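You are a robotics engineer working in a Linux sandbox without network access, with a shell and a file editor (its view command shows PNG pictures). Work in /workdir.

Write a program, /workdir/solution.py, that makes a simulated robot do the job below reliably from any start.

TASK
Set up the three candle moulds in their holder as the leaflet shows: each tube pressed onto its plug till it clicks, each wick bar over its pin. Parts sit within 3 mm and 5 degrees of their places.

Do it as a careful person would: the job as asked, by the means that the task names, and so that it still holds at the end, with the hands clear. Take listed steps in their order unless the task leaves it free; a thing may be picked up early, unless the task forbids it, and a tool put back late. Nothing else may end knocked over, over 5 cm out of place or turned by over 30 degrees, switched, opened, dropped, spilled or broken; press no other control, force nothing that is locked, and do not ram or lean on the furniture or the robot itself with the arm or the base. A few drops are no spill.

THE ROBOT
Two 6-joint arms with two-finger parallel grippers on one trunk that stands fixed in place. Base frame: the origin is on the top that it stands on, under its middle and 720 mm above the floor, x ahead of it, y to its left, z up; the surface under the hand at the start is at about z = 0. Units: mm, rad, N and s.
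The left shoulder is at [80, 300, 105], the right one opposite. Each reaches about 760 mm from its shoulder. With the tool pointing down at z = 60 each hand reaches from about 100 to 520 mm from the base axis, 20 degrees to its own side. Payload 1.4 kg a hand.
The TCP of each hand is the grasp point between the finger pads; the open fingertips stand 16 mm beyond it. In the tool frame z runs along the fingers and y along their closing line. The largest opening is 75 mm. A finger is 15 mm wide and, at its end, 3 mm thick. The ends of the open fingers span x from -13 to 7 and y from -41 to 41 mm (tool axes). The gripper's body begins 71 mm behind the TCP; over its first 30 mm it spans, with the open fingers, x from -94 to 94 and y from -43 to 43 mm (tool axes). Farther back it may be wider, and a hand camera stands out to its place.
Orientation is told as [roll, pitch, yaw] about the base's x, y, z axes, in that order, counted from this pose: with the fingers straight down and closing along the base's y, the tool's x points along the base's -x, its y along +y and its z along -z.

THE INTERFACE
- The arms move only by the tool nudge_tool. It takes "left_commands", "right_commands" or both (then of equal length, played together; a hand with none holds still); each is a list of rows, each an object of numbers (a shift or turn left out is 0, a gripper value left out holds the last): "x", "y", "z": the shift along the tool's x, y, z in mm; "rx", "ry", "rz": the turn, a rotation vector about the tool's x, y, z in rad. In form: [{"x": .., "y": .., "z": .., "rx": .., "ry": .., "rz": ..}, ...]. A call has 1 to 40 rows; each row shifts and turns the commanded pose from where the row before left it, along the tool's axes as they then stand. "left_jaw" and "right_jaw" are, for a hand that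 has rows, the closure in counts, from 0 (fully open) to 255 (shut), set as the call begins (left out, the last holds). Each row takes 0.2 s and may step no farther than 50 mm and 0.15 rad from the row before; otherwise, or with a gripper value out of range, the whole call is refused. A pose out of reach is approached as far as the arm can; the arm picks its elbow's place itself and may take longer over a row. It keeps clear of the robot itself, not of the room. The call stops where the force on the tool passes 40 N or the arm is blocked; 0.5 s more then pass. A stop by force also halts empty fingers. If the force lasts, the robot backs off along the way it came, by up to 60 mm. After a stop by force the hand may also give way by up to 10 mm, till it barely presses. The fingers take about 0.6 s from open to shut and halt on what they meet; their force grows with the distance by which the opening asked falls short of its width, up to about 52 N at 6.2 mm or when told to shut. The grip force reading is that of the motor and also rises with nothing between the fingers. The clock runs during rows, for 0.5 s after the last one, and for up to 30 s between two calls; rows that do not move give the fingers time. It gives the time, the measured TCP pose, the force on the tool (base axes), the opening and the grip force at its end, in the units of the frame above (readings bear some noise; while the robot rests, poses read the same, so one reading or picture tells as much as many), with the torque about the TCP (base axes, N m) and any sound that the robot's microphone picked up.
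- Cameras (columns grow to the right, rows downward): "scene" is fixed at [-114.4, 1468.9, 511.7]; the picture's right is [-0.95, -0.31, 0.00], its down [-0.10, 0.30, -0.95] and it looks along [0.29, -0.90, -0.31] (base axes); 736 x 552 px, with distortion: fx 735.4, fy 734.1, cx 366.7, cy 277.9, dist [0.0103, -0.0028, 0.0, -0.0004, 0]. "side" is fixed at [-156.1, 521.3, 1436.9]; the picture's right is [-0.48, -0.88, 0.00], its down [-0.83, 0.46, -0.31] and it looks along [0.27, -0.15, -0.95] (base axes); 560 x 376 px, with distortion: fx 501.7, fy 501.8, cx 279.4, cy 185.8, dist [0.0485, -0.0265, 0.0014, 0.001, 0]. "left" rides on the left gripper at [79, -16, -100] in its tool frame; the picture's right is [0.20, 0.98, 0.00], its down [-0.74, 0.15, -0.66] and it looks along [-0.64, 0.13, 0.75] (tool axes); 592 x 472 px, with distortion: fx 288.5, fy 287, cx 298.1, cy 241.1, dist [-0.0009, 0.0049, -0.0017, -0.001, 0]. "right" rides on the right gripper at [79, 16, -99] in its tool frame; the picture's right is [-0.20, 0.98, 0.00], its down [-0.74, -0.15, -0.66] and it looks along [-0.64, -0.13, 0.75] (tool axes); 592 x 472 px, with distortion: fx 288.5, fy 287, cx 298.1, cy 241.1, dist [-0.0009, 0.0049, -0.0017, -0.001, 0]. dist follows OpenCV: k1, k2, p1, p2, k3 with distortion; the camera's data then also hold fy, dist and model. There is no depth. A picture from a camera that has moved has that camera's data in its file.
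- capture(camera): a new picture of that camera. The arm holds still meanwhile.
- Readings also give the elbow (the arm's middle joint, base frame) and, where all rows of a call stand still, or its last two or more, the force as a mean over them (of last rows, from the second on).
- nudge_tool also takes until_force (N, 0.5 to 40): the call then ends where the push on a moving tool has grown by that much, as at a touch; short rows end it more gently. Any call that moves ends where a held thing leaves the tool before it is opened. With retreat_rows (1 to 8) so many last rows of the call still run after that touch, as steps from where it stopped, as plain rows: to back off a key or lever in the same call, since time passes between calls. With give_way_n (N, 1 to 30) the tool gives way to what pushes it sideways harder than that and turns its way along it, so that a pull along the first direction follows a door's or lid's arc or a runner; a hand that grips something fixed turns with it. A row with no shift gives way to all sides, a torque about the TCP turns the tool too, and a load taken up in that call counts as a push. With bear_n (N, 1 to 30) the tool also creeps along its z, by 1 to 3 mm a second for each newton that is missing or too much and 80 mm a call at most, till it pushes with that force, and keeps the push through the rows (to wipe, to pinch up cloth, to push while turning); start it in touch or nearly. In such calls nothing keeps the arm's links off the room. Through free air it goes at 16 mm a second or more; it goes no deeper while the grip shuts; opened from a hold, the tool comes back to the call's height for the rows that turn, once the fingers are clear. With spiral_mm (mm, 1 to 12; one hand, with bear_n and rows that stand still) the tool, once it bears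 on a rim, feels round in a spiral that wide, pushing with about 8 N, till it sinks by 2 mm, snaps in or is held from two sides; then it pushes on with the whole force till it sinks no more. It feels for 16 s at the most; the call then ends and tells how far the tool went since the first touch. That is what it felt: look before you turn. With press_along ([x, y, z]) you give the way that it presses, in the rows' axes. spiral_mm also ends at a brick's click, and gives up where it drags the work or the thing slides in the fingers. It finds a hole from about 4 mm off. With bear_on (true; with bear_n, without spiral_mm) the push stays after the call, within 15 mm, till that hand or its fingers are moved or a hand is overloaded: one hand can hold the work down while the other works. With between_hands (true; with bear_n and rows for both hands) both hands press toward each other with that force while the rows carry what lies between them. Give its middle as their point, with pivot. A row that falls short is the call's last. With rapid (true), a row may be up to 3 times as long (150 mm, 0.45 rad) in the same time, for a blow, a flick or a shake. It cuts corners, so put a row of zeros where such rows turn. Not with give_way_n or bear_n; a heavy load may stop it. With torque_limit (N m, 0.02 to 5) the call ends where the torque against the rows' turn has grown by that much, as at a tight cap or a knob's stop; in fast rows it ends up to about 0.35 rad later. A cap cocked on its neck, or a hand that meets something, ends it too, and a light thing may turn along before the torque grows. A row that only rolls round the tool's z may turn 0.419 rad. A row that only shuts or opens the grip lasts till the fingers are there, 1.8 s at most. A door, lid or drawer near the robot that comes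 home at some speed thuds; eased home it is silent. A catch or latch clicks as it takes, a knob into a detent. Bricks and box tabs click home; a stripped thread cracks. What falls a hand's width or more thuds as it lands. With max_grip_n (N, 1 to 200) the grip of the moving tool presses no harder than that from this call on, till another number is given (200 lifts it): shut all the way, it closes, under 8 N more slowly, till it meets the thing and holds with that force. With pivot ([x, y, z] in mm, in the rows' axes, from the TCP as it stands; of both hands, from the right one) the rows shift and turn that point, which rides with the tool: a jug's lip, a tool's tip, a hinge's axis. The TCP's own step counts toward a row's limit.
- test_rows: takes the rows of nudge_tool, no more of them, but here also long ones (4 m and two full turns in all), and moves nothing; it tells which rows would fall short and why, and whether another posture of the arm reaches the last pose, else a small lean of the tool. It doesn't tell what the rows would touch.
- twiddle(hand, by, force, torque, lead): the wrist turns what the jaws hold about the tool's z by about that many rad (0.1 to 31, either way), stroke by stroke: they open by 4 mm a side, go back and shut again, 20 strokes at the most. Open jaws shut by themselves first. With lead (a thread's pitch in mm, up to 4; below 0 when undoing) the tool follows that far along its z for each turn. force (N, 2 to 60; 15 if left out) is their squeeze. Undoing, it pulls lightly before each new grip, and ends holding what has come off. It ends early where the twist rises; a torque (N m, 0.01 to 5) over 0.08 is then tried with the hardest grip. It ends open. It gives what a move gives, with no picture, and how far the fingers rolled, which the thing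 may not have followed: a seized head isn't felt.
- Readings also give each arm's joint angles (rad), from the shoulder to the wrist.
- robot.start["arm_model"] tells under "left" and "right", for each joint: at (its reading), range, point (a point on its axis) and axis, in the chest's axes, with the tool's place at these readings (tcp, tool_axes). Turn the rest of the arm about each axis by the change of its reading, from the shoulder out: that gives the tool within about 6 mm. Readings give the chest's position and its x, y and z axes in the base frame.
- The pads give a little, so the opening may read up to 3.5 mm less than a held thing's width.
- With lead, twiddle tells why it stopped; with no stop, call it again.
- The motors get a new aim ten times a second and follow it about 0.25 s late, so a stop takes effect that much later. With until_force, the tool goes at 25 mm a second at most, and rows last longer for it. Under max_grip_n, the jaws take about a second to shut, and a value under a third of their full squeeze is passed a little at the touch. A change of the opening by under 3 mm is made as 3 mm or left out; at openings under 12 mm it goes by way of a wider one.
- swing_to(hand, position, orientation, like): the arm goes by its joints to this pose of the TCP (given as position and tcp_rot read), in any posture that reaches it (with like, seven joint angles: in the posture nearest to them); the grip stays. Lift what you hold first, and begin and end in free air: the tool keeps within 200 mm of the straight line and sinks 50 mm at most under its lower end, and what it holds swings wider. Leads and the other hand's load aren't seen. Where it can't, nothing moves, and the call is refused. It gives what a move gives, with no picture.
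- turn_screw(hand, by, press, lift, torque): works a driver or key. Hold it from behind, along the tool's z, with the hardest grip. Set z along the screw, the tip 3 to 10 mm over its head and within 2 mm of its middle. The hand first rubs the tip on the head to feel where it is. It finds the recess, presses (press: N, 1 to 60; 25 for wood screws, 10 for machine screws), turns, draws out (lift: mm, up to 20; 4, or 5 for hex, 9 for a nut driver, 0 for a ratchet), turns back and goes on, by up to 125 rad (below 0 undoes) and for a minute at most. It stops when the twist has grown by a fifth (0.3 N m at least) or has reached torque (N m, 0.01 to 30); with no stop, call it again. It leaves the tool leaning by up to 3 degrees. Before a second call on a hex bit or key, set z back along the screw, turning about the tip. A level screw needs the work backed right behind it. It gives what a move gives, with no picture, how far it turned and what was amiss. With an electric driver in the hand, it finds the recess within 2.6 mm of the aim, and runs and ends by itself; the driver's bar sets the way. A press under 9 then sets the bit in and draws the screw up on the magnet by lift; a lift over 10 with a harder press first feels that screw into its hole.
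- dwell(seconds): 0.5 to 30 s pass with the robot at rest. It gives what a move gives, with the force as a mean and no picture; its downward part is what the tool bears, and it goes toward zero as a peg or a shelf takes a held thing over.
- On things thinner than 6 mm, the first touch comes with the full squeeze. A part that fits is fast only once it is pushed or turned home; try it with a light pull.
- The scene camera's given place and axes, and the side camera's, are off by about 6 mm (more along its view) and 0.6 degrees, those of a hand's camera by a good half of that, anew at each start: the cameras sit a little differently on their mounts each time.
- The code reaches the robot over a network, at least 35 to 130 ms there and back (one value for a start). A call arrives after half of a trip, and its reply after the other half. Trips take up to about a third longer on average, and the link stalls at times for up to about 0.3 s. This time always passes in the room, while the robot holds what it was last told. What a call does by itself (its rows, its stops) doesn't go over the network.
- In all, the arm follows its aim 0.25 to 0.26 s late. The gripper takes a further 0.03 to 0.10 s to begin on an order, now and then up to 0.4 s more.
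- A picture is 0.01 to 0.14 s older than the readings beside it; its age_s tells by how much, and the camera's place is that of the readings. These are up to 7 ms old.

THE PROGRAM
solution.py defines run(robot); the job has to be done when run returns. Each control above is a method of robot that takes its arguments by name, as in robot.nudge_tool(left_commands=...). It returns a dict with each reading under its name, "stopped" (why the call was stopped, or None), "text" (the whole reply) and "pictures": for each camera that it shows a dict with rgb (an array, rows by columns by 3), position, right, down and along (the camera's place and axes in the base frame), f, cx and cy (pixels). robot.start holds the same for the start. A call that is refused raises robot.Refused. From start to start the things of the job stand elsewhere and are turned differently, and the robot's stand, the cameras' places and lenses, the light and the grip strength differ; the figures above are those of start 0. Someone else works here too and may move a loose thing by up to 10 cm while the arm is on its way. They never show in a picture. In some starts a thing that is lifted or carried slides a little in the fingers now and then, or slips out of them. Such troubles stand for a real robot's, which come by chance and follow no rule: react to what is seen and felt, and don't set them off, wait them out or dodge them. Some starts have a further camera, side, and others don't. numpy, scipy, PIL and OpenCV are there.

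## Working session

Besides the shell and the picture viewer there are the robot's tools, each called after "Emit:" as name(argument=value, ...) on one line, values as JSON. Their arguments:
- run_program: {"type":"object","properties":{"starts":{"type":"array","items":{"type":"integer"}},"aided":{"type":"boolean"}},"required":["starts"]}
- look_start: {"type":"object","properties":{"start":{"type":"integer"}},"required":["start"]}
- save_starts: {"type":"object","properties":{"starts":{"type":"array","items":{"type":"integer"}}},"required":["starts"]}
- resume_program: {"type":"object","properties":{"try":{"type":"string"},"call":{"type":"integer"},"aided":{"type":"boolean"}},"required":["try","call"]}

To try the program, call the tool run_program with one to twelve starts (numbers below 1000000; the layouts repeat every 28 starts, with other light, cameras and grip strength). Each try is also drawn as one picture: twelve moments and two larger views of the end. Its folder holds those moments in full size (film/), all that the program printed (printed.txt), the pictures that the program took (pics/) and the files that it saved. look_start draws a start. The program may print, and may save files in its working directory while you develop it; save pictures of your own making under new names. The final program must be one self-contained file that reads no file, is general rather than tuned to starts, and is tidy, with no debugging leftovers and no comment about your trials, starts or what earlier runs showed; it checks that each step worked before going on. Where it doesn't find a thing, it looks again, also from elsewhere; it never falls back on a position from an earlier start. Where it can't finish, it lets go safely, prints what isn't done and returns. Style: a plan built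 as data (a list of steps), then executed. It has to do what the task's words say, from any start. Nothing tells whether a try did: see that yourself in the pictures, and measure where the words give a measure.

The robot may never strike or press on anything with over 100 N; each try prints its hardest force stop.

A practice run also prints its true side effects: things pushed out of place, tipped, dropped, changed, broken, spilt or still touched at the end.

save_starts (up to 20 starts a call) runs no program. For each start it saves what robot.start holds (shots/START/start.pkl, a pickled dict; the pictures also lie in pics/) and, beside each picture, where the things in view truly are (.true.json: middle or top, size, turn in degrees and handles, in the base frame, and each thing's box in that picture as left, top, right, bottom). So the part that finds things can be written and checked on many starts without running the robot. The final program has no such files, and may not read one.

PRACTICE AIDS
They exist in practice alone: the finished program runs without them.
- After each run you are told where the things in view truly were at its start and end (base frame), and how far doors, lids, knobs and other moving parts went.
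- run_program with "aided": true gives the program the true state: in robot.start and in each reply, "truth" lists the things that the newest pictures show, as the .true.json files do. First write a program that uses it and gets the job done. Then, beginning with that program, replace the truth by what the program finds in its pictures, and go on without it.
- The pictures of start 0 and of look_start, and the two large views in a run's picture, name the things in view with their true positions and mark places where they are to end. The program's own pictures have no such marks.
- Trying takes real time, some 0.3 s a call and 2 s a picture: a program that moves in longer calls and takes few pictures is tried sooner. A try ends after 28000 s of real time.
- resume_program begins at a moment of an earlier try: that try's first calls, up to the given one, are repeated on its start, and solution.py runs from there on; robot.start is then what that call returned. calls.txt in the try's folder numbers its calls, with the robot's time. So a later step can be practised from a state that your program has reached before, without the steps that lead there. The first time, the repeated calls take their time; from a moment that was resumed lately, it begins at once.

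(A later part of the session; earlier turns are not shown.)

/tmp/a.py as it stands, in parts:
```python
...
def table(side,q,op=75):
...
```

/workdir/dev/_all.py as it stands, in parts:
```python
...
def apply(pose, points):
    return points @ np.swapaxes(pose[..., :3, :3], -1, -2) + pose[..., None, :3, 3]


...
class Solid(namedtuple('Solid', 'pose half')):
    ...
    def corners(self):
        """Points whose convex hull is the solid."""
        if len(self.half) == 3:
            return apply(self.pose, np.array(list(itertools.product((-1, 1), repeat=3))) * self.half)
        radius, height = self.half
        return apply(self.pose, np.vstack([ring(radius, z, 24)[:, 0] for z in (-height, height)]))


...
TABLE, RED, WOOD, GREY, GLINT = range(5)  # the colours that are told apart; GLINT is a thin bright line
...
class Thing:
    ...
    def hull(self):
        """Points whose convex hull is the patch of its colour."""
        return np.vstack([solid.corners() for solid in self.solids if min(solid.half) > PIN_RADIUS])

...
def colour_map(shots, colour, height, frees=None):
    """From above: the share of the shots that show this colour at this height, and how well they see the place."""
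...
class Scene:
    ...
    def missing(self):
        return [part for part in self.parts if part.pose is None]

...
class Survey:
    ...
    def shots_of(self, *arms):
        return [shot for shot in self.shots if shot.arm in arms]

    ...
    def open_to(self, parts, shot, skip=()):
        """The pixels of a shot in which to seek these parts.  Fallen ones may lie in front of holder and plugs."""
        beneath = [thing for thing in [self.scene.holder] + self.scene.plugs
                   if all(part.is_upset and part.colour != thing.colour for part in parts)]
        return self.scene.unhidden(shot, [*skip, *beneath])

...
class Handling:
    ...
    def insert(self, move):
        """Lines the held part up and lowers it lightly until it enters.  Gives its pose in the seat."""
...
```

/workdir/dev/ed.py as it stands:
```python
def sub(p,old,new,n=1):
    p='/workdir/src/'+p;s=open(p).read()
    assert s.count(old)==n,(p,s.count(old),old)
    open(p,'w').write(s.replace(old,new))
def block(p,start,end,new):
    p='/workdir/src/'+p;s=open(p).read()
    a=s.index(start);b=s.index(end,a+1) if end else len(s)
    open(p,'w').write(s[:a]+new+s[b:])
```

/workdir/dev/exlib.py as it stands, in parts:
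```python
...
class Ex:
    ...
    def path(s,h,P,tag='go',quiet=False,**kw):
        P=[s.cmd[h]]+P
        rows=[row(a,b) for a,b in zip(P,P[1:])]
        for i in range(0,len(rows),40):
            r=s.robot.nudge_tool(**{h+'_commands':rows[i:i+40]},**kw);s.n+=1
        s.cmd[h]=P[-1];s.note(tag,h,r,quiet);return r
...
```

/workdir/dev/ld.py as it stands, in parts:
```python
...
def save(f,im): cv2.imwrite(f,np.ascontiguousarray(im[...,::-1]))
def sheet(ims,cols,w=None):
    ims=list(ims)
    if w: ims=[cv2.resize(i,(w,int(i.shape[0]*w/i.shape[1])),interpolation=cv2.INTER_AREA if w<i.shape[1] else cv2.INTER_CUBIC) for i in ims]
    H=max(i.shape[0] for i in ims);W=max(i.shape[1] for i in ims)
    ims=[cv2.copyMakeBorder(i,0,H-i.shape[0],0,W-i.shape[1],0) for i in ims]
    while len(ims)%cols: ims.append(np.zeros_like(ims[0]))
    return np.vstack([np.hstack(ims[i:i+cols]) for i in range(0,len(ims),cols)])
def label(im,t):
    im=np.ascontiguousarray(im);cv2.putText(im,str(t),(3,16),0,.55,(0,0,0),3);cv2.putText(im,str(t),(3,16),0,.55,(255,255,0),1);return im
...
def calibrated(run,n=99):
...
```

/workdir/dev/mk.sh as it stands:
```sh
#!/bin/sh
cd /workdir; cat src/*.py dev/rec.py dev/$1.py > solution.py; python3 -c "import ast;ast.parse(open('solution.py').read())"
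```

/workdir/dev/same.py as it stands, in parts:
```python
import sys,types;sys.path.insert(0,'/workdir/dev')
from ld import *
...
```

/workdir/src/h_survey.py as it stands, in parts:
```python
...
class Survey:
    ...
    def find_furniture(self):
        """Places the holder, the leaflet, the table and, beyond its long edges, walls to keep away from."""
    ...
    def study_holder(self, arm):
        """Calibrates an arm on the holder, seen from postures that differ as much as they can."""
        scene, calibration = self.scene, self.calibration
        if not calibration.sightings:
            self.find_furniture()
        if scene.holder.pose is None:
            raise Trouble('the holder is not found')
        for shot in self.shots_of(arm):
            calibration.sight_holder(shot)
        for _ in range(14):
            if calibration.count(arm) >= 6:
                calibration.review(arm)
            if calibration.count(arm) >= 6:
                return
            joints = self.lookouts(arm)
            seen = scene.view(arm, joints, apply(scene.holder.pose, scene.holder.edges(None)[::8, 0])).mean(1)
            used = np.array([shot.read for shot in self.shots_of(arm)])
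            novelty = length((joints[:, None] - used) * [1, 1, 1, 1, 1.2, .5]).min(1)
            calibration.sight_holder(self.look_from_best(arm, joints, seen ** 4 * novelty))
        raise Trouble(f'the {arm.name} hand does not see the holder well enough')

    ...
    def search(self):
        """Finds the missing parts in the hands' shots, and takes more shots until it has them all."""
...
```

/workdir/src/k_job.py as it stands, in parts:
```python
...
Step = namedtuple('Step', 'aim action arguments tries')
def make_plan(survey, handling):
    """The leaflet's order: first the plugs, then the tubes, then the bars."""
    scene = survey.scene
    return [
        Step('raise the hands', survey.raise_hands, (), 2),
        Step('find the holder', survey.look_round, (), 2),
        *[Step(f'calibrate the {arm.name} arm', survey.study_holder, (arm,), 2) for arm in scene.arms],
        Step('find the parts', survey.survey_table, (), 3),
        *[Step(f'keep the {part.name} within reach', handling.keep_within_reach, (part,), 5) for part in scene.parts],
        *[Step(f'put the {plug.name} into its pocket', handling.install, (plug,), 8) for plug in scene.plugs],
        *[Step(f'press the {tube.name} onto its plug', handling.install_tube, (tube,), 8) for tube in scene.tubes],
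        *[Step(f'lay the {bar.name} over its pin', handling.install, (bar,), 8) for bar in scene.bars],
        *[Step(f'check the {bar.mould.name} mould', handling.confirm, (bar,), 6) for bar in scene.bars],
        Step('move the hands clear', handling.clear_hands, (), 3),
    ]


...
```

```bash
cd /workdir; cat src/j_handling.py
```

```text
# ---------------------------------------------------------------- taking and placing parts

NEARLY_KNOWN = np.array([4, 4, 2, .006, .006, .05])
IN_HAND = np.array([3, .4, 3, .008, .05, .008])
SLID = np.array([6, .5, 6, .02, .2, .02])
IN_SEAT = np.array([2, 2, 3, .04, .04, .1])
# Where to try a part that does not go in: in the middle at first, then on a widening spiral.
FEELERS = [(0, 0)] * 3 + [.5 * (k + 2) ** .5 * np.array([np.cos(2.4 * k), np.sin(2.4 * k)]) for k in range(13)]
# A tilt that goes round, under which a disc centres itself in a hole.
ROCKING = np.array([turn(Z, angle) @ turn(X, min(1, angle / 1.5, (10 - angle) / 3) * 2.5 * DEG) @ turn(Z, -angle)
                    for angle in np.linspace(0, 10, 61)])


def mm_deg(pose):  #DBG
    return untwist(pose) * [1, 1, 1, 57.3, 57.3, 57.3]  #DBG


class Handling:
    """Fine moves go by the latest picture, so that what is left of an arm's errors cancels out."""

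    def __init__(self, survey):
        self.survey, self.scene, self.planner = survey, survey.scene, Planner(survey.scene)
        self.last_stand = {}  # for each part, the arm that last let go of it, and its posture afterwards

    def see(self, shot, thing, pose, spread=NEARLY_KNOWN, about=None):
        """Where a shot shows a thing, or a stack, that should be close to this pose."""
        held, others = shot.arm.held, self.scene.solids(getattr(thing, 'things', [thing]))
        if held:
            others += held.solids_at(shot.tool @ held.grip)
        frame = shift(*(pose if about is None else about)[:3, 3])
        fit = shot.best_fit(thing, pose, spread, others, frame)
        print('    see', thing.name, round(fit.support, 2), round(fit.merit, 1), mm_deg(inverse(frame) @ fit.pose @ inverse(pose) @ frame))  #DBG
        if not fit.is_good:
            raise (OutOfView if fit.extent < 8 else Trouble)(f'the {thing.name} is not seen where it should be')
        return fit.pose

    def see_held(self, shot):
        """Finds how the part sits between the fingers.  That it has slid or swung is believed only on good grounds."""
        part, others = shot.arm.held, self.scene.solids()
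        pose = shot.tool @ part.grip
        fit = shot.best_fit(part, pose, IN_HAND, others, shot.tool)
        print('    held', part.name, round(fit.support, 2), round(fit.merit, 1), mm_deg(inverse(shot.tool) @ fit.pose @ inverse(part.grip)))  #DBG
        if fit.support < .85:
            down = shot.tool[:3, [X, Z]] @ -shot.tool[Z, [X, Z]]
            fits = [shot.fit(part, shift(*drop * down) @ pose, IN_HAND, others, shot.tool, (5, 3, 2))
                    for drop in range(5, 41, 5)]
            slid = max(fits + [shot.best_fit(part, pose, SLID, others, shot.tool)], key=lambda each: each.merit)
            fit = slid if slid.merit > fit.merit + 1.8 * fit.is_good else fit
            if fit is slid: print('    held slid', round(fit.support, 2), round(fit.merit, 1), mm_deg(inverse(shot.tool) @ fit.pose @ inverse(part.grip)))  #DBG
        if not fit.is_good:
            raise Trouble(f'the {part.name} is not seen in the hand')
        part.grip = inverse(shot.tool) @ fit.pose

    def grasp(self, part, move):
        """Closes the fingers on a part.  If it is not where it was, they draw back and it counts as lost."""
        scene, arm, pose, hold = self.scene, move.arm, move.source.pose, move.source.askew @ move.hold
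        spread = PROPPED / 2 if part.is_propped(pose) else NEARLY_KNOWN
        spread = IN_SEAT if self.planner.is_near_seat(part, pose) else spread
        ready = pose @ hold @ shift(z=-part.back_off)
        scene.travel(arm, arm.joints_for(ready))
        arm.heard = ''
        arm.set_jaws(move.source.opening)
        try:
            for gap in (18, 0):
                pose = self.see(scene.shoot(arm), part, pose, spread)
                if part.stray(move.source.pose, pose) > 20:
                    raise Trouble(f'the {part.name} has moved')
                arm.go_straight(pose @ hold @ shift(z=-gap))
                arm.settle(pose @ hold @ shift(z=-gap), 1.5)
            arm.set_jaws(0)
            print('    opening', arm.opening, 'grip', arm.robot.log[-1][2][arm.name + '_gripper_force'])  #DBG
            if not max(move.width - 5, 1) < arm.opening < move.width + 2:
                raise Trouble(f'the fingers have missed the {part.name}')
        except Trouble:
            arm.set_jaws(move.source.opening)
            arm.go_straight(ready)
            self.survey.lose(part, pose[:3, 3], scene.shoot(arm))
            raise
        arm.held, arm.held_width, part.grip = part, arm.opening, inverse(move.hold)
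        part.grip[[X, Z], 3] = (inverse(arm.tool) @ pose @ move.source.askew)[[X, Z], 3]

    def carry(self, arm, stop):
        """Takes the held part to over a stop.  If it slides in the fingers, the move is made to suit."""
        part, move = arm.held, None
        for _ in range(4):
            self.see_held(self.scene.shoot(arm))
            if move and part.stray(part.grip, inverse(move.hold)) < 5:
                return move
            move = self.planner.move_as_held(arm, [stop])
            self.scene.travel(arm, arm.joints_for(shift(z=move.stop.lift) @ move.target.pose @ move.hold))
        raise Trouble(f'the {part.name} keeps sliding in the fingers')

    def let_go(self, move, pose):
        arm, part = move.arm, move.arm.held
        part.pose = pose
        arm.release(move.target.opening)
        arm.go_straight(arm.tool @ shift(z=-part.back_off))
        self.last_stand[part] = arm, arm.joints

    def put_down(self, move):
        arm, part = move.arm, move.arm.held
        goal = move.target.pose @ inverse(part.grip)
        arm.go_straight(shift(z=7) @ goal)
        arm.settle(shift(z=7) @ goal, 1.5)
        arm.go_straight(shift(z=-1.5) @ goal, 4., learn=False)
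        self.let_go(move, part.rested(arm.tool @ part.grip))

    def pick_up(self, part, goals):
        """Makes sure of a part and lifts it, in a hold that suits the way to one of these stops.  Gives the move."""
        planner = self.planner
        move = planner.next_move(part, goals)
        if not planner.is_near_seat(part, part.pose):
            with planner.heeding(move.arm, move.source.pose @ move.hold):
                self.survey.inspect(part, move.arm, move.arm.joints_for(move.source.pose @ move.hold @ shift(z=-55)))
            move = planner.next_move(part, goals)
        print(len(self.scene.robot.log), 'move', part.name, move.arm.name, 'w', move.width, 'hold', move.hold[:3, 3], round(np.arcsin(-move.hold[2, 0]) / DEG), 'from', part.pose[:3, 3], 'to', move.stop.pose[:3, 3], move.stop.is_seat, self.planner.debug)  #DBG
        lift = planner.source(part).lift
        with planner.heeding(move.arm, move.source.pose @ move.hold):
            self.grasp(part, move)
            move.arm.go_straight(shift(z=lift) @ move.arm.tool, 14.)
        return move

    def bring(self, part, goals):
        """Takes a part, by way of the table if need be, until it hangs over one of these stops."""
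        for _ in range(5):
            move = self.pick_up(part, goals)
            with self.planner.heeding(move.arm, move.target.pose @ move.hold):
                move = self.carry(move.arm, move.stop)
                if any(move.stop is goal for goal in goals):
                    return move
                self.put_down(move)
        raise Trouble(f'the {part.name} does not get to its place')

    def set_aside(self, part):
        with contextlib.suppress(NoWay):
            self.put_down(self.bring(part, self.planner.open_stops(part)))

    def keep_within_reach(self, part):
        """Moves a part into the open if it would be hard to take once the parts before it stand in the holder."""
        self.survey.search()
        with self.scene.foreseeing(part):
            later = self.planner.effort(part)
        if later > 14 and self.planner.effort(part) < later - 4:
            self.set_aside(part)

    def uncover(self, part):
        """Moves the loose parts away that keep the fingers from this one."""
        scene, effort = self.scene, self.planner.effort(part)
        near = [other for other in scene.parts
                if other is not part and not other.is_seated and apart(other.pose, part.pose) < 170]
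        near.sort(key=lambda other: apart(other.pose, part.pose))
        for count in range(1, len(near) + 1) if effort > 25 else ():
            with scene.supposing(dict.fromkeys(near[:count])):
                helps = self.planner.effort(part) < effort - 10
            if helps:
                for other in near[:count]:
                    self.set_aside(other)
                return

    def insert(self, move):
        """Lines the held part up and lowers it lightly until it enters.  Gives its pose in the seat."""
        arm, part = move.arm, move.arm.held
        seat, seen = shift(z=-part.release) @ move.target.pose, self.scene.holder.pose
        for offset in FEELERS:
            arm.go_straight(shift(*offset, part.entry + 6) @ seat @ inverse(part.grip), 15.)
            shot = self.scene.shoot(arm)
            self.see_held(shot)
            with contextlib.suppress(OutOfView):
                seen = self.see(shot, part.base, seen, about=seat @ part.tip)
            seat = shift(*(seen @ part.seat @ part.tip - seat @ part.tip)[:3, 3]) @ seat
            goal = shift(*offset) @ seat @ inverse(part.grip)
            arm.settle(shift(z=part.entry + 5) @ goal, .8, part.grip @ part.tip)
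            print('    hover', (arm.tool @ part.grip @ part.tip - seat @ part.tip)[:3, 3])  #DBG
            arm.go_straight(shift(z=part.entry - 6) @ goal, 3., learn=False)
            print(len(self.scene.robot.log), '   tap', np.round(offset, 1), (arm.tool @ part.grip @ part.tip - seat @ part.tip)[:3, 3], 'entry', part.entry, arm.force)  #DBG
            if length((arm.tool @ part.grip @ part.tip - seat @ part.tip)[:2, 3]) > 12:
                raise Blocked(f'the {part.name} is pushed aside')
            if height(arm, seat) < part.entry - 2.5:
                return shift(*offset) @ seat
        raise Trouble(f'the {part.name} does not go in')

    def lower(self, arm, seat):
        """Lowers the held part into its seat.  If it catches on the way, it is eased up and set down a little aside."""
        part = arm.held
        goal, hold = shift(z=part.release - 1.5) @ seat, inverse(part.grip)
        for offset in FEELERS[2:8]:
            arm.go_straight(shift(*offset) @ goal @ hold, 4., learn=False)
            print('    down', (arm.tool @ part.grip - seat)[:3, 3], arm.force)  #DBG
            if part.ledge:
                arm.go_through(goal @ ROCKING @ hold, 6., learn=False)
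                print('    down rocked', (arm.tool @ part.grip - seat)[:3, 3], arm.force)  #DBG
            if height(arm, seat) < part.release + 1.9:
                return
            arm.go_straight(shift(z=height(arm, seat) - part.release + 4) @ goal @ hold, 4., learn=False)

    def press(self, move, seat):
        """Aims below the seat by as much as the joints give under a growing push, and lets go after the click.

        An arm that ends a call far behind its aim counts as blocked, so the firmest pushes are eased within their call.
        """
        arm, tube = move.arm, move.arm.held
        joints = arm.joints_for(shift(z=-height(arm, seat)) @ arm.tool)
        rest, give = arm.read_joints(joints), arm.give(joints, seat[:3, 3])
        lasting = 0
        with contextlib.suppress(Trouble):
            for force in np.arange(4, min(37, .38 / length(give)), 4):
                is_last, before, lasting = 'snap' in arm.heard, lasting, min(force, .2 / length(give))
                forces = np.r_[np.arange(before + 1.5, force, 1.5), [force] * 2, np.arange(force, lasting, -2), lasting]
                arm.send(rest + np.outer(forces, give))
                print(len(self.scene.robot.log), '   press', round(force), mm_deg(inverse(shift(*seat[:3, 3])) @ arm.tool @ arm.held.grip @ inverse(seat) @ shift(*seat[:3, 3])), arm.force, arm.heard)  #DBG
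                if is_last or length(arm.force) > 33:
                    break
        arm.send(np.linspace(arm.aim, rest, 8)[1:])
        tube.has_clicked |= 'snap' in arm.heard
        self.let_go(move, shift(z=0 if tube.has_clicked else 2.5) @ self.scene.seat(tube))

    def check(self, part, *shots):
        """Makes sure that a part sits well on its base; in doubt it is looked at from elsewhere too."""
        scene, offsets = self.scene, []
        part.pose = scene.seat(part)
        for shot in itertools.chain(shots, (self.survey.look_at(part, *self.last_stand[part]) for _ in range(3))):
            with contextlib.suppress(Trouble):
                seat = self.see(shot, part.base, scene.holder.pose, about=part.pose) @ part.seat
                if apart(seat, part.pose) > 12:
                    continue
                offsets.append(untwist(inverse(seat) @ self.see(shot, part, seat, IN_SEAT)))
                print('  check', part.name, mm_deg(twist(offsets[-1])))  #DBG
                if part.sits_well(np.median(offsets, 0)):
                    part.is_seated = True
                    return
        part.upset()
        if offsets:
            part.pose, part.is_seated = part.pose @ twist(np.median(offsets, 0)), False
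        else:
            self.survey.lose(part, part.pose[:3, 3], shot)
        raise Trouble(f'the {part.name} does not sit as it should')

    def install(self, part):
        """Puts a plug or a bar in its place."""
        self.survey.search()
        self.uncover(part)
        move = self.bring(part, [self.planner.seat(part)])
        with self.planner.heeding(move.arm, move.target.pose @ move.hold):
            self.lower(move.arm, self.insert(move))
        self.let_go(move, self.scene.seat(part))
        self.check(part, self.scene.shoot(move.arm))

    def install_tube(self, tube):
        """Sets a tube on its plug and presses it.  If it does not click, it is gripped from above and pressed again."""
        self.survey.search()
        for _ in range(3):
            is_on_plug = tube.stray(tube.pose, self.scene.seat(tube)) < 12
            if is_on_plug:
                move = self.planner.move_to_press(tube)
            else:
                tube.has_clicked = False
                self.uncover(tube)
                move = self.bring(tube, [self.planner.seat(tube)])
            with self.planner.heeding(move.arm, move.target.pose @ move.hold):
                if is_on_plug:
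                    self.grasp(tube, move)
                self.press(move, self.scene.seat(tube) if is_on_plug else self.insert(move))
            if tube.has_clicked:
                break
        self.check(tube, self.scene.shoot(move.arm))

    def confirm(self, bar):
        """Looks at a finished mould once more, and puts its bar right if it has been disturbed."""
        if bar.is_seated:
            self.check(bar)
        else:
            self.install(bar)

    def clear_hands(self):
        for arm in sorted(self.scene.arms, key=lambda arm: arm.is_home):
            self.scene.send_home(arm)

    def empty_hands(self):
        """After trouble: what is still held is put on the table, and what has fallen counts as lost."""
        for arm in self.scene.arms:
            if arm.held:
                arm.note(self.scene.robot.dwell(seconds=2))
                if not arm.has_dropped:
                    self.unload(arm)
            if arm.held:
                part, arm.held = arm.held, None
                part.upset()
                self.survey.lose(part, (arm.tool @ part.grip)[:3, 3])
                arm.set_jaws(arm.held_width + 10)

    def unload(self, arm):
        """Puts the held part on a free spot of the table, or else down where it is."""
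        scene, part = self.scene, arm.held
        with contextlib.suppress(Trouble):
            self.see_held(scene.shoot(arm))
        if self.planner.is_near_seat(part, arm.tool @ part.grip) and height(arm, scene.seat(part)) < part.lift:
            with contextlib.suppress(Blocked):
                arm.go_straight(shift(z=part.lift - height(arm, scene.seat(part))) @ arm.tool)
        pose = arm.tool @ part.grip
        as_it_hangs = part.resting(shift(*-pose[:3, 3]) @ pose)
        for rests in (part.rests, [as_it_hangs]) if (pose - as_it_hangs)[Z, 3] > 5 else ():
            with contextlib.suppress(NoWay):
                move = self.planner.move_as_held(arm, sum(self.planner.table_stops(part, rests), []))
                with self.planner.heeding(arm, move.target.pose @ move.hold):
                    scene.travel(arm, arm.joints_for(shift(z=move.stop.lift) @ move.target.pose @ move.hold))
                    with contextlib.suppress(Trouble):
                        self.see_held(scene.shoot(arm))
                    if rests is not part.rests:
                        part.upset()
                    return self.put_down(move)
        self.leave(arm)

    def leave(self, arm):
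        """Lowers the held part as far as there is room under it, and lets go."""
        part = arm.held
        poses = shift(z=-np.arange(0, 500, 2.)) @ arm.tool
        joints = arm.joints_for(poses)
        room = self.scene.clearance(arm, np.nan_to_num(joints), arm.opening, part.spheres(part.grip))
        lowest = max(0, np.argmax((room < min(room[0], -2) - 1) | (arm.slack(joints) < 0)) - 1)
        with contextlib.suppress(Blocked):
            arm.go_straight(poses[lowest], 6., learn=False)
        part.upset()
        self.survey.lose(part, (arm.tool @ part.grip)[:3, 3])
        arm.release(arm.held_width + 16)
        arm.go_straight(arm.tool @ shift(z=-part.back_off))


def height(arm, seat):
    """How far the held part is above a pose."""
    return (arm.tool @ arm.held.grip - seat)[Z, 3]
```

```bash
cd /workdir; cat > /tmp/e.py <<'E'
import sys;sys.path.insert(0,'/workdir/dev')
from ed import *
sub('h_survey.py','''        self.find_furniture()
        self.search()
''','''        self.find_furniture()
''')
sub('k_job.py','''        Step('find the parts', survey.survey_table, (), 3),
''','''        Step('survey the table', survey.survey_table, (), 2),
        Step('find the parts', survey.search, (), 3),
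''')
E
python3 /tmp/e.py; tail -8 src/h_survey.py; sh dev/mk.sh x3
```

```text
            self.choose_home(arm)
            scene.send_home(arm)

    def survey_table(self):
        self.find_furniture()
        for _ in range(4):
            self.look_further()
        self.find_furniture()
```

Emit:
run_program(starts=[87,1004,1018,1006])

```text
start 87: the program ran to its end; ended at 1161 s after 484 calls; force stops 0; side effects: none; picture: runs/034_start87/film.png
truly, at the start (base frame, mm): slim mould plug middle [472.0, 138.0, 84.0], turned -25.0 degrees; short wick bar middle [489.0, 64.0, 9.0], turned -98.0 degrees; middle mould plug middle [691.0, -77.0, 69.0], turned -43.0 degrees; middle wick bar middle [368.0, 115.0, 9.0], turned -97.0 degrees; stout mould plug middle [481.0, -141.0, 54.0], turned 153.0 degrees; long wick bar middle [214.0, -141.0, 9.0], turned 132.0 degrees; slim mould tube middle [118.0, -138.0, 18.0], turned 118.0 degrees; middle mould tube middle [344.0, -156.0, 23.0], turned -57.0 degrees; stout mould tube middle [263.0, 180.0, 27.0], turned -104.0 degrees; leaflet middle [584.0, -352.0, 133.0], turned -175.0 degrees
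truly, at the end (base frame, mm): slim mould plug middle [479.0, -30.0, 98.0], turned -84.0 degrees; short wick bar middle [479.0, -30.0, 160.0], turned 0.0 degrees; middle mould plug middle [395.0, -31.0, 83.0], turned 101.0 degrees; middle wick bar middle [396.0, -30.0, 130.0], turned -179.0 degrees; stout mould plug middle [305.0, -31.0, 68.0], turned 154.0 degrees; long wick bar middle [304.0, -32.0, 100.0], turned 0.0 degrees; slim mould tube middle [479.0, -30.0, 92.0], turned -150.0 degrees; middle mould tube middle [395.0, -31.0, 77.0], turned 31.0 degrees; stout mould tube middle [305.0, -31.0, 62.0], turned -15.0 degrees; leaflet middle [584.0, -352.0, 133.0], turned -175.0 degrees
111 the middle plug keeps sliding in the fingers
432 the slim tube is not seen where it should be
The three moulds are set up.
cpu 312

start 1004: the program ran to its end; ended at 1100 s after 537 calls; force stops 0; side effects: none; picture: runs/034_start1004/film.png
truly, at the start (base frame, mm): slim mould plug middle [634.0, 216.0, 84.0], turned 155.0 degrees; short wick bar middle [356.0, 239.0, 9.0], turned -121.0 degrees; middle mould plug middle [543.0, 331.0, 69.0], turned -45.0 degrees; middle wick bar middle [408.0, 307.0, 9.0], turned -84.0 degrees; stout mould plug middle [334.0, 497.0, 54.0], turned 64.0 degrees; long wick bar middle [493.0, 94.0, 9.0], turned 146.0 degrees; slim mould tube middle [416.0, 8.0, 18.0], turned -87.0 degrees; middle mould tube middle [232.0, 169.0, 50.0], turned -53.0 degrees; stout mould tube middle [142.0, 113.0, 27.0], turned -143.0 degrees; leaflet middle [707.0, 3.0, 133.0], turned -130.0 degrees
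truly, at the end (base frame, mm): slim mould plug middle [466.0, 212.0, 98.0], turned -163.0 degrees; short wick bar middle [466.0, 213.0, 160.0], turned -135.0 degrees; middle mould plug middle [406.0, 153.0, 83.0], turned -17.0 degrees; middle wick bar middle [406.0, 153.0, 130.0], turned -135.0 degrees; stout mould plug middle [342.0, 88.0, 68.0], turned -41.0 degrees; long wick bar middle [342.0, 87.0, 100.0], turned 45.0 degrees; slim mould tube middle [466.0, 212.0, 92.0], turned 14.0 degrees; middle mould tube middle [406.0, 153.0, 77.0], turned 22.0 degrees; stout mould tube middle [342.0, 88.0, 62.0], turned -136.0 degrees
237 the slim plug does not go in
The three moulds are set up.
cpu 169

start 1018: the program ran to its end; ended at 828 s after 379 calls; force stops 0; side effects: none; picture: runs/034_start1018/film.png
truly, at the start (base frame, mm): slim mould plug middle [239.0, 341.0, 84.0], turned -170.0 degrees; short wick bar middle [291.0, 2.0, 9.0], turned -61.0 degrees; middle mould plug middle [285.0, 574.0, 69.0], turned 113.0 degrees; middle wick bar middle [465.0, 241.0, 9.0], turned -33.0 degrees; stout mould plug middle [292.0, 459.0, 54.0], turned -174.0 degrees; long wick bar middle [152.0, 415.0, 9.0], turned 120.0 degrees; slim mould tube middle [460.0, 39.0, 18.0], turned -138.0 degrees; middle mould tube middle [196.0, 159.0, 23.0], turned -165.0 degrees; stout mould tube middle [199.0, -190.0, 27.0], turned 129.0 degrees
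truly, at the end (base frame, mm): slim mould plug middle [329.0, 279.0, 98.0], turned 108.0 degrees; short wick bar middle [329.0, 280.0, 160.0], turned 90.0 degrees; middle mould plug middle [329.0, 195.0, 83.0], turned 23.0 degrees; middle wick bar middle [329.0, 195.0, 130.0], turned -90.0 degrees; stout mould plug middle [330.0, 105.0, 68.0], turned 63.0 degrees; long wick bar middle [330.0, 105.0, 100.0], turned -90.0 degrees; slim mould tube middle [329.0, 279.0, 92.0], turned -180.0 degrees; middle mould tube middle [329.0, 195.0, 77.0], turned 136.0 degrees; stout mould tube middle [330.0, 105.0, 62.0], turned 90.0 degrees
The three moulds are set up.
cpu 127

start 1006: the program ran to its end; ended at 807 s after 398 calls; force stops 0; side effects: none; picture: runs/034_start1006/film.png
truly, at the start (base frame, mm): slim mould plug middle [461.0, 103.0, 84.0], turned 131.0 degrees; short wick bar middle [487.0, -8.0, 9.0], turned -29.0 degrees; middle mould plug middle [686.0, 6.0, 69.0], turned 138.0 degrees; middle wick bar middle [458.0, -119.0, 9.0], turned 169.0 degrees; stout mould plug middle [255.0, -160.0, 54.0], turned 148.0 degrees; long wick bar middle [149.0, -163.0, 9.0], turned 122.0 degrees; slim mould tube middle [94.0, 120.0, 18.0], turned -10.0 degrees; middle mould tube middle [-110.0, 84.0, 23.0], turned -120.0 degrees; stout mould tube middle [136.0, 45.0, 27.0], turned 180.0 degrees; leaflet middle [589.0, -309.0, 133.0], turned -177.0 degrees
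truly, at the end (base frame, mm): slim mould plug middle [380.0, -30.0, 98.0], turned 128.0 degrees; short wick bar middle [381.0, -30.0, 160.0], turned 0.0 degrees; middle mould plug middle [294.0, -30.0, 83.0], turned 108.0 degrees; middle wick bar middle [294.0, -30.0, 130.0], turned 179.0 degrees; stout mould plug middle [205.0, -31.0, 68.0], turned 153.0 degrees; long wick bar middle [205.0, -32.0, 100.0], turned -1.0 degrees; slim mould tube middle [380.0, -30.0, 92.0], turned -105.0 degrees; middle mould tube middle [294.0, -30.0, 77.0], turned -120.0 degrees; stout mould tube middle [205.0, -31.0, 62.0], turned -120.0 degrees; leaflet middle [589.0, -309.0, 133.0], turned -177.0 degrees
The three moulds are set up.
cpu 134
```

```bash
cd /workdir; f=runs/034_start87/dbg.txt; head -3 $f | cut -c1-150; grep -n "Trouble" $f; n=$(grep -n "keeps sliding" $f | cut -d: -f1); sed -n "$((n-16)),$((n+8))p" $f | cut -c1-170; echo ......; n=$(grep -n "is not seen" $f | cut -d: -f1); sed -n "$((n-14)),$((n+8))p" $f | cut -c1-170; echo; echo 1004; f=runs/034_start1004/dbg.txt; n=$(grep -n "does not go in" $f | cut -d: -f1); sed -n "$((n-76)),$((n+26))p" $f | grep -v hover| cut -c1-150
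```

```text
   missing ['long bar', 'middle bar', 'short bar']
   missing ['long bar', 'middle bar', 'short bar']
   missing ['long bar', 'middle bar', 'short bar']
32:111 Trouble in the step "put the middle plug into its pocket": the middle plug keeps sliding in the fingers
204:432 Trouble in the step "lay the short bar over its pin": the slim tube is not seen where it should be
    hover [ 0.01  0.04 13.59]
85    tap [0 0] [ 0.28 -0.31  0.27] entry 8.0 [ 0.2 -1.2  2.2]
    down [ 1.11 -0.26  0.34] [2.5 3.3 2. ]
    down rocked [1.06 0.1  0.56] [2.6 2.3 0.7]
    see holder 0.98 26.0 [-0.95  0.03  1.73 -0.25  0.02  0.08]
    see stout plug 0.91 13.4 [-0.85  0.66  1.17  0.17  2.02 -0.  ]
  check stout plug [-0.85  0.65  1.17  0.17  2.02  0.01]
    inspect middle plug [('middle plug', 0.87), ('slim plug', 0.63)] [-0.01 -0.01]
93 move middle plug right w 3.0 hold [  0.   0. 102.] 70 from [693.29 -80.29   0.  ] to [160.  60.   0.] False (26, 13)
    see middle plug 0.94 7.0 [-4.11  2.16 -0.96 -0.25 -0.11 -0.  ]
    see middle plug 0.76 7.3 [ 3.56  0.7   1.47  0.13  0.12 -0.  ]
    opening 2.1 grip 56.3
    held middle plug 0.77 4.9 [ 0.46  0.08 -1.47 -0.02  0.44  0.08]
    held middle plug 0.87 5.1 [ 2.91  0.23 -2.75 -0.05  2.76  0.2 ]
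    held middle plug 0.85 4.8 [ 0.37  0.27 -1.88 -0.01  1.91  0.18]
    held middle plug 0.81 4.2 [ 0.36  0.24 -2.31 -0.02  1.8   0.29]
111 Trouble in the step "put the middle plug into its pocket": the middle plug keeps sliding in the fingers
    held middle plug 0.97 6.4 [ 0.22  0.1  -1.39  0.    0.86  0.11]
    held middle plug 0.88 5.5 [-0.1   0.08  0.15  0.03  0.51 -0.03]
    inspect middle plug [('middle plug', 0.83), ('slim plug', 0.6)] [-5.13 21.63]
123 move middle plug left w 3.0 hold [ 0.  0. 82.] 20 from [157.36  86.2    0.  ] to [396.88 -31.7   14.  ] True (13, 13)
    see middle plug 0.86 15.1 [ 1.58  0.01  2.18 -0.22  0.24  0.  ]
    see middle plug 0.8 14.6 [-0.21 -0.12  0.34 -0.12 -0.01 -0.  ]
    opening 2.6 grip 56.2
    held middle plug 0.75 10.4 [-1.78  0.12  0.8   0.05  0.77 -0.02]
......
410    tap [0 0] [ 0.01  0.43 18.11] entry 24.0 [ 3.1 -2.1  1.9]
    down [-0.68 -0.63  1.58] [ 4.8 -1.8  1.4]
    see middle tube 0.82 10.6 [ 1.35 -0.47  0.39  0.26  0.01  0.  ]
    see middle bar 0.81 9.5 [ 0.49 -0.11  0.64 -0.98  0.27  1.76]
  check middle bar [ 0.49 -0.1   0.64 -0.99  0.27  1.76]
    inspect short bar [('short bar', 0.84)] [-0.04 -0.02]
416 move short bar left w 14.0 hold [-7.07  0.   22.07] 45 from [490.47  63.36   0.  ] to [481.88 -31.78 153.  ] True (26, 26)
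    see short bar 0.93 8.9 [-0.23 -1.46 -1.21  0.18  0.02 -0.05]
    see short bar 0.88 7.9 [-1.06 -2.73  0.71  0.09  0.07 -0.2 ]
    opening 13.0 grip 56.0
    held short bar 0.84 6.6 [ 0.37  0.04 -0.11  0.14  0.39 -0.03]
    held short bar 0.75 5.0 [-0.92  0.2   0.93  0.15 -0.95  0.21]
    held short bar 0.78 5.5 [ 0.21 -0.09 -0.52  0.23 -0.92  0.02]
    see slim tube 0.52 2.4 [-2.19 -0.01  1.06  0.71 -0.27  0.  ]
432 Trouble in the step "lay the short bar over its pin": the slim tube is not seen where it should be
    held short bar 0.82 6.1 [ 0.02 -0.03 -0.23  0.2  -0.45  0.07]
    held short bar 0.82 6.2 [ 0.48 -0.14  0.21 -0.38  2.23  0.07]
    inspect short bar [('short bar', 0.94)] [-1.22 -0.67]
448 move short bar right w 14.0 hold [-6.43  0.   22.66] 40 from [ 398.38 -180.94    0.  ] to [481.88 -31.78 153.  ] True (24, 24)
    see short bar 0.97 8.6 [ 0.21  0.16  1.61 -0.38  0.01 -0.01]
    see short bar 0.95 8.9 [ 0.08 -0.95  0.09 -0.29 -0.01 -0.07]
    opening 13.0 grip 55.9
    held short bar 0.82 5.7 [-0.99 -0.3   1.59  0.34 -0.25 -0.24]

1004
    down [-0.16  0.94 -0.24] [ 3.7 -2.4  0.7]
    down rocked [ 0.29 -0.41 -0.69] [-1.7  2.6 -0.5]
    see holder 0.91 16.3 [ 0.7   0.11  0.99 -0.01  0.24 -0.08]
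    see middle plug 0.81 12.0 [-0.26 -0.91 -0.48 -1.17  0.71  0.  ]
  check middle plug [-0.83 -0.46 -0.48 -0.33  1.33 -0.  ]
    inspect slim plug [('slim plug', 0.83)] [-1.11 -0.13]
133 move slim plug left w 3.0 hold [  0.   0. 112.] 50 from [635.38 217.87   0.  ] to [467.43 213.    14.  ] True (16, 16)
    see slim plug 0.87 6.0 [-4.66 -1.98 -0.    0.38 -0.03  0.  ]
    see slim plug 0.86 8.9 [-0.66 -0.6   1.13  0.02 -0.02 -0.  ]
    opening 2.3 grip 53.1
    held slim plug 0.83 5.3 [-1.73 -0.15  2.16  0.   -1.22 -0.  ]
    held slim plug 0.8 5.1 [-0.68 -0.3  -0.15 -0.04  0.56  0.07]
    held slim plug 0.85 5.9 [-0.23 -0.21 -0.88  0.01  0.36  0.01]
    see holder 0.97 8.4 [-0.38 -2.65 -1.1  -0.09  0.1   0.01]
153    tap [0 0] [ 5.01 -7.78 10.79] entry 8.0 [4.1 2.4 6. ]
    held slim plug 0.96 7.4 [ 0.41 -0.15 -1.5   0.03 -0.19 -0.02]
    see holder 0.96 6.8 [-0.52 -0.27  0.23  0.09 -0.08 -0.  ]
159    tap [0 0] [ 3.77 -4.11 11.08] entry 8.0 [-2.2  0.5  4.2]
    held slim plug 0.93 7.0 [ 0.78 -0.13 -0.81 -0.02 -0.54  0.03]
    see holder 0.96 6.1 [-0.38  0.12  0.03  0.01  0.   -0.  ]
162    tap [0 0] [ 3.55 -2.26 11.46] entry 8.0 [2.5 2.3 6.3]
    held slim plug 0.9 6.6 [ 0.49 -0.07 -0.24 -0.07 -0.52  0.08]
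    see holder 0.9 5.3 [-0.25  0.05 -0.26  0.07 -0.06 -0.  ]
168    tap [0.7 0. ] [ 1.24  0.1  12.33] entry 8.0 [2.9 2.6 3.8]
    held slim plug 0.9 6.5 [ 1.1  -0.04 -0.15 -0.07 -1.    0.08]
    see holder 0.99 7.1 [ 0.95 -0.57 -0.49 -0.16  0.24  0.01]
174    tap [-0.6  0.6] [-2.75 -0.37 11.51] entry 8.0 [3.5 3.1 8.4]
    held slim plug 0.86 5.8 [-0.57 -0.17 -1.35  0.07  0.87 -0.08]
    see holder 0.96 7.5 [-0.43  1.36  1.22  0.12 -0.25 -0.  ]
180    tap [ 0.1 -1. ] [ 3.08 -8.88 11.16] entry 8.0 [2.7 0.5 5.2]
    held slim plug 0.89 6.2 [ 0.28 -0.12 -0.67 -0.01 -0.23  0.  ]
    see holder 1.0 7.4 [ 0.8  -0.14 -1.23 -0.19  0.19  0.02]
186    tap [0.7 0.9] [ 3.61 -3.2  12.77] entry 8.0 [2.1 1.1 7.1]
    held slim plug 0.92 6.7 [ 0.02 -0.06 -0.64 -0.01  0.09  0.  ]
    see holder 1.0 6.9 [-1.18 -1.22  0.84  0.22 -0.16 -0.01]
191    tap [-1.2 -0.2] [ 0.92 -2.48 12.57] entry 8.0 [1.  1.7 7.3]
    held slim plug 0.92 6.7 [ 0.04 -0.16 -1.12  0.    0.23 -0.02]
    see holder 0.96 7.9 [ 0.34  1.4   0.56 -0.02  0.02  0.  ]
195    tap [ 1.1 -0.7] [ 4.45 -4.97 12.88] entry 8.0 [3.9 0.7 4.2]
    held slim plug 1.0 7.8 [-0.37 -0.12 -1.26  0.05  0.64 -0.07]
    see holder 1.0 8.6 [ 0.06 -0.83 -2.17 -0.07  0.17  0.02]
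201    tap [-0.4  1.4] [ 2.16 -2.74 15.  ] entry 8.0 [2.  2.  8.4]
    held slim plug 0.9 6.6 [-0.23 -0.08 -1.29  0.05  0.46 -0.08]
    see holder 0.94 5.6 [-0.86 -1.43  0.92  0.14 -0.16 -0.01]
207    tap [-0.7 -1.3] [ 3.61 -4.26 14.92] entry 8.0 [2.2 1.1 9.1]
    held slim plug 0.93 7.1 [-0.2  -0.1  -1.15 -0.01  0.34 -0.01]
    see holder 0.89 4.0 [ 0.65  1.16 -0.54 -0.06  0.07  0.  ]
213    tap [1.5 0.5] [ 2.69 -2.97 16.18] entry 8.0 [ 1.3  1.8 10. ]
    held slim plug 0.94 7.3 [ 0.09 -0.12 -0.58 -0.02  0.05 -0.01]
    see holder 0.97 4.5 [-0.52 -0.77  0.18  0.15 -0.16 -0.  ]
219    tap [-1.5  0.6] [ 2.62 -3.34 16.5 ] entry 8.0 [0.9 2.1 9.7]
    held slim plug 0.94 7.3 [-0.06 -0.1  -0.67 -0.05  0.13  0.03]
    see holder 0.94 3.8 [-0.39 -0.19  0.18 -0.14  0.14  0.  ]
225    tap [ 0.7 -1.6] [ 2.72 -3.82 16.26] entry 8.0 [ 2.2  2.2 13. ]
    held slim plug 0.95 6.8 [ 0.65 -0.06 -0.26 -0.05 -0.52  0.05]
    see holder 1.0 4.0 [ 0.34  0.42 -0.31  0.08 -0.07 -0.  ]
231    tap [0.5 1.7] [ 1.4  -4.54 16.18] entry 8.0 [ 1.8  1.8 11.4]
    held slim plug 0.95 6.8 [ 0.47 -0.05  0.16 -0.06 -0.52  0.06]
    see holder 1.0 4.3 [-0.28 -0.39  0.28 -0.06  0.06  0.  ]
237    tap [-1.6 -0.9] [ 1.74 -7.37 15.69] entry 8.0 [ 1.   2.1 10.2]
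237 Trouble in the step "put the slim plug into its pocket": the slim plug does not go in
    held slim plug 0.92 6.8 [ 0.63 -0.01 -0.03 -0.   -0.75  0.  ]
    held slim plug 0.95 6.9 [ 0.48 -0.1  -0.51 -0.08 -0.1   0.07]
    inspect slim plug [('slim plug', 0.86)] [ -1.32 -12.34]
250 move slim plug left w 3.0 hold [  0.   0. 112.] 40 from [ 299.65 -160.02    0.  ] to [467.43 213.    14.  ] True (15, 15)
    see slim plug 0.85 9.4 [-0.28  0.85 -0.83 -0.09  0.34 -0.  ]
    see slim plug 0.85 10.8 [ 0.42  0.29  0.57  0.01  0.05 -0.  ]
    opening 2.7 grip 53.2
    held slim plug 0.83 7.9 [-1.19  0.12  2.25  0.2   0.77 -0.17]
    held slim plug 0.89 9.4 [-1.18  0.23  0.13 -0.14  0.7   0.11]
    held slim plug 0.88 9.4 [-0.68  0.18  0.53  0.07  0.52 -0.07]
    see holder 1.0 4.5 [ 0.98  0.84 -0.03  0.18  0.14 -0.01]
270    tap [0 0] [-0.46  0.42  2.71] entry 8.0 [ 2.2 -1.7  0.6]
    down [-1.04 -0.29  0.03] [ 4.6 -2.  -0.1]
    down rocked [-0.33  0.64 -0.12] [-0.5  1.  -0.5]
    see holder 1.0 3.9 [ 0.08  0.25  0.83  0.15  0.16 -0.01]
    see slim plug 0.88 10.0 [-0.22  0.66 -0.39 -1.66  1.37 -0.  ]
  check slim plug [ 0.31  0.62 -0.39 -0.21  2.14 -0.01]
    inspect stout tube [('stout tube', 0.84), ('middle tube', 0.52), ('slim tube', 0.44)] [ 3.06 -0.69]
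278 move stout tube left w 56.0 hold [-3.99  0.    5.28] 86 from [142.58 115.04  28.  ] to [100. 100.  28.] False (37, 12)
    see stout tube 0.81 12.7 [ 0.54 -1.29  0.7   0.05 -0.06  0.41]
    see stout tube 0.73 12.5 [-0.64 -0.48 -0.02 -0.01  0.02 -0.11]
    opening 54.3 grip 53.0
    held stout tube 0.74 12.3 [ 0.53  0.01  0.15 -0.   -0.18  0.11]
    held stout tube 0.82 16.7 [-0.14  0.05  0.17  0.   -0.13 -0.02]
    inspect stout tube [('stout tube', 0.89), ('middle tube', 0.56), ('slim tube', 0.38)] [-3.88  1.56]
```

```bash
cd /workdir; head -8 runs/034_start87/dbg.txt | cut -c1-120; cat > dev/o7.py <<'E'
from ld import *
ims=[]
for a in sys.argv[1:]:
    run,n=a.split(':')
    scene,sv=calibrated(run,int(n));shots=sv.shots_of(*scene.arms)
    frees=[sv.open_to(scene.missing(),s) for s in shots]
    seeds=list(sv.seeds(shots,frees))
    im=(255*np.dstack([colour_map(shots,RED,12,frees)[0],colour_map(sv.shots,TABLE,0.)[0]*.6,colour_map(shots,WOOD,13,frees)[0]])).astype(np.uint8).copy()
    im=cv2.resize(im,None,fx=2.4,fy=2.4)
    px=lambda p:(int((p[0]+400)*.6),int((p[1]+1000)*.6))
    for c in scene.table.corners(): cv2.circle(im,px(c),6,(255,255,0),-1)
    for pl,parts in seeds: cv2.circle(im,px(pl),3,(255,255,255) if parts is scene.plugs else (255,128,0) if parts is scene.bars else (0,0,0),-1)
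    if scene.leaflet.pose is not None: cv2.polylines(im,[cv2.convexHull(np.array([px(p) for p in apply(scene.leaflet.pose,scene.leaflet.hull())]))],True,(255,255,0),1)
    ims.append(label(im[150:1050].copy(),a))
save('/workdir/pics/a.png',sheet(ims,2))
E
cd dev; OMP_NUM_THREADS=1 python3 o7.py 034_start87:23 034_start87:26
```

```text
   missing ['long bar', 'middle bar', 'short bar']
   missing ['long bar', 'middle bar', 'short bar']
   missing ['long bar', 'middle bar', 'short bar']
   missing ['long bar', 'middle bar', 'short bar']
   missing ['long bar', 'middle bar', 'short bar']
   missing ['short bar']
    inspect stout plug [('stout plug', 0.9), ('middle plug', 0.62), ('slim plug', 0.48)] [ 1.14 -1.29]
71 move stout plug right w 3.0 hold [ 0.  0. 52.] 20 from [ 482.89 -144.92    0.  ] to [306.88 -31.6   14.  ] True (12, 
```

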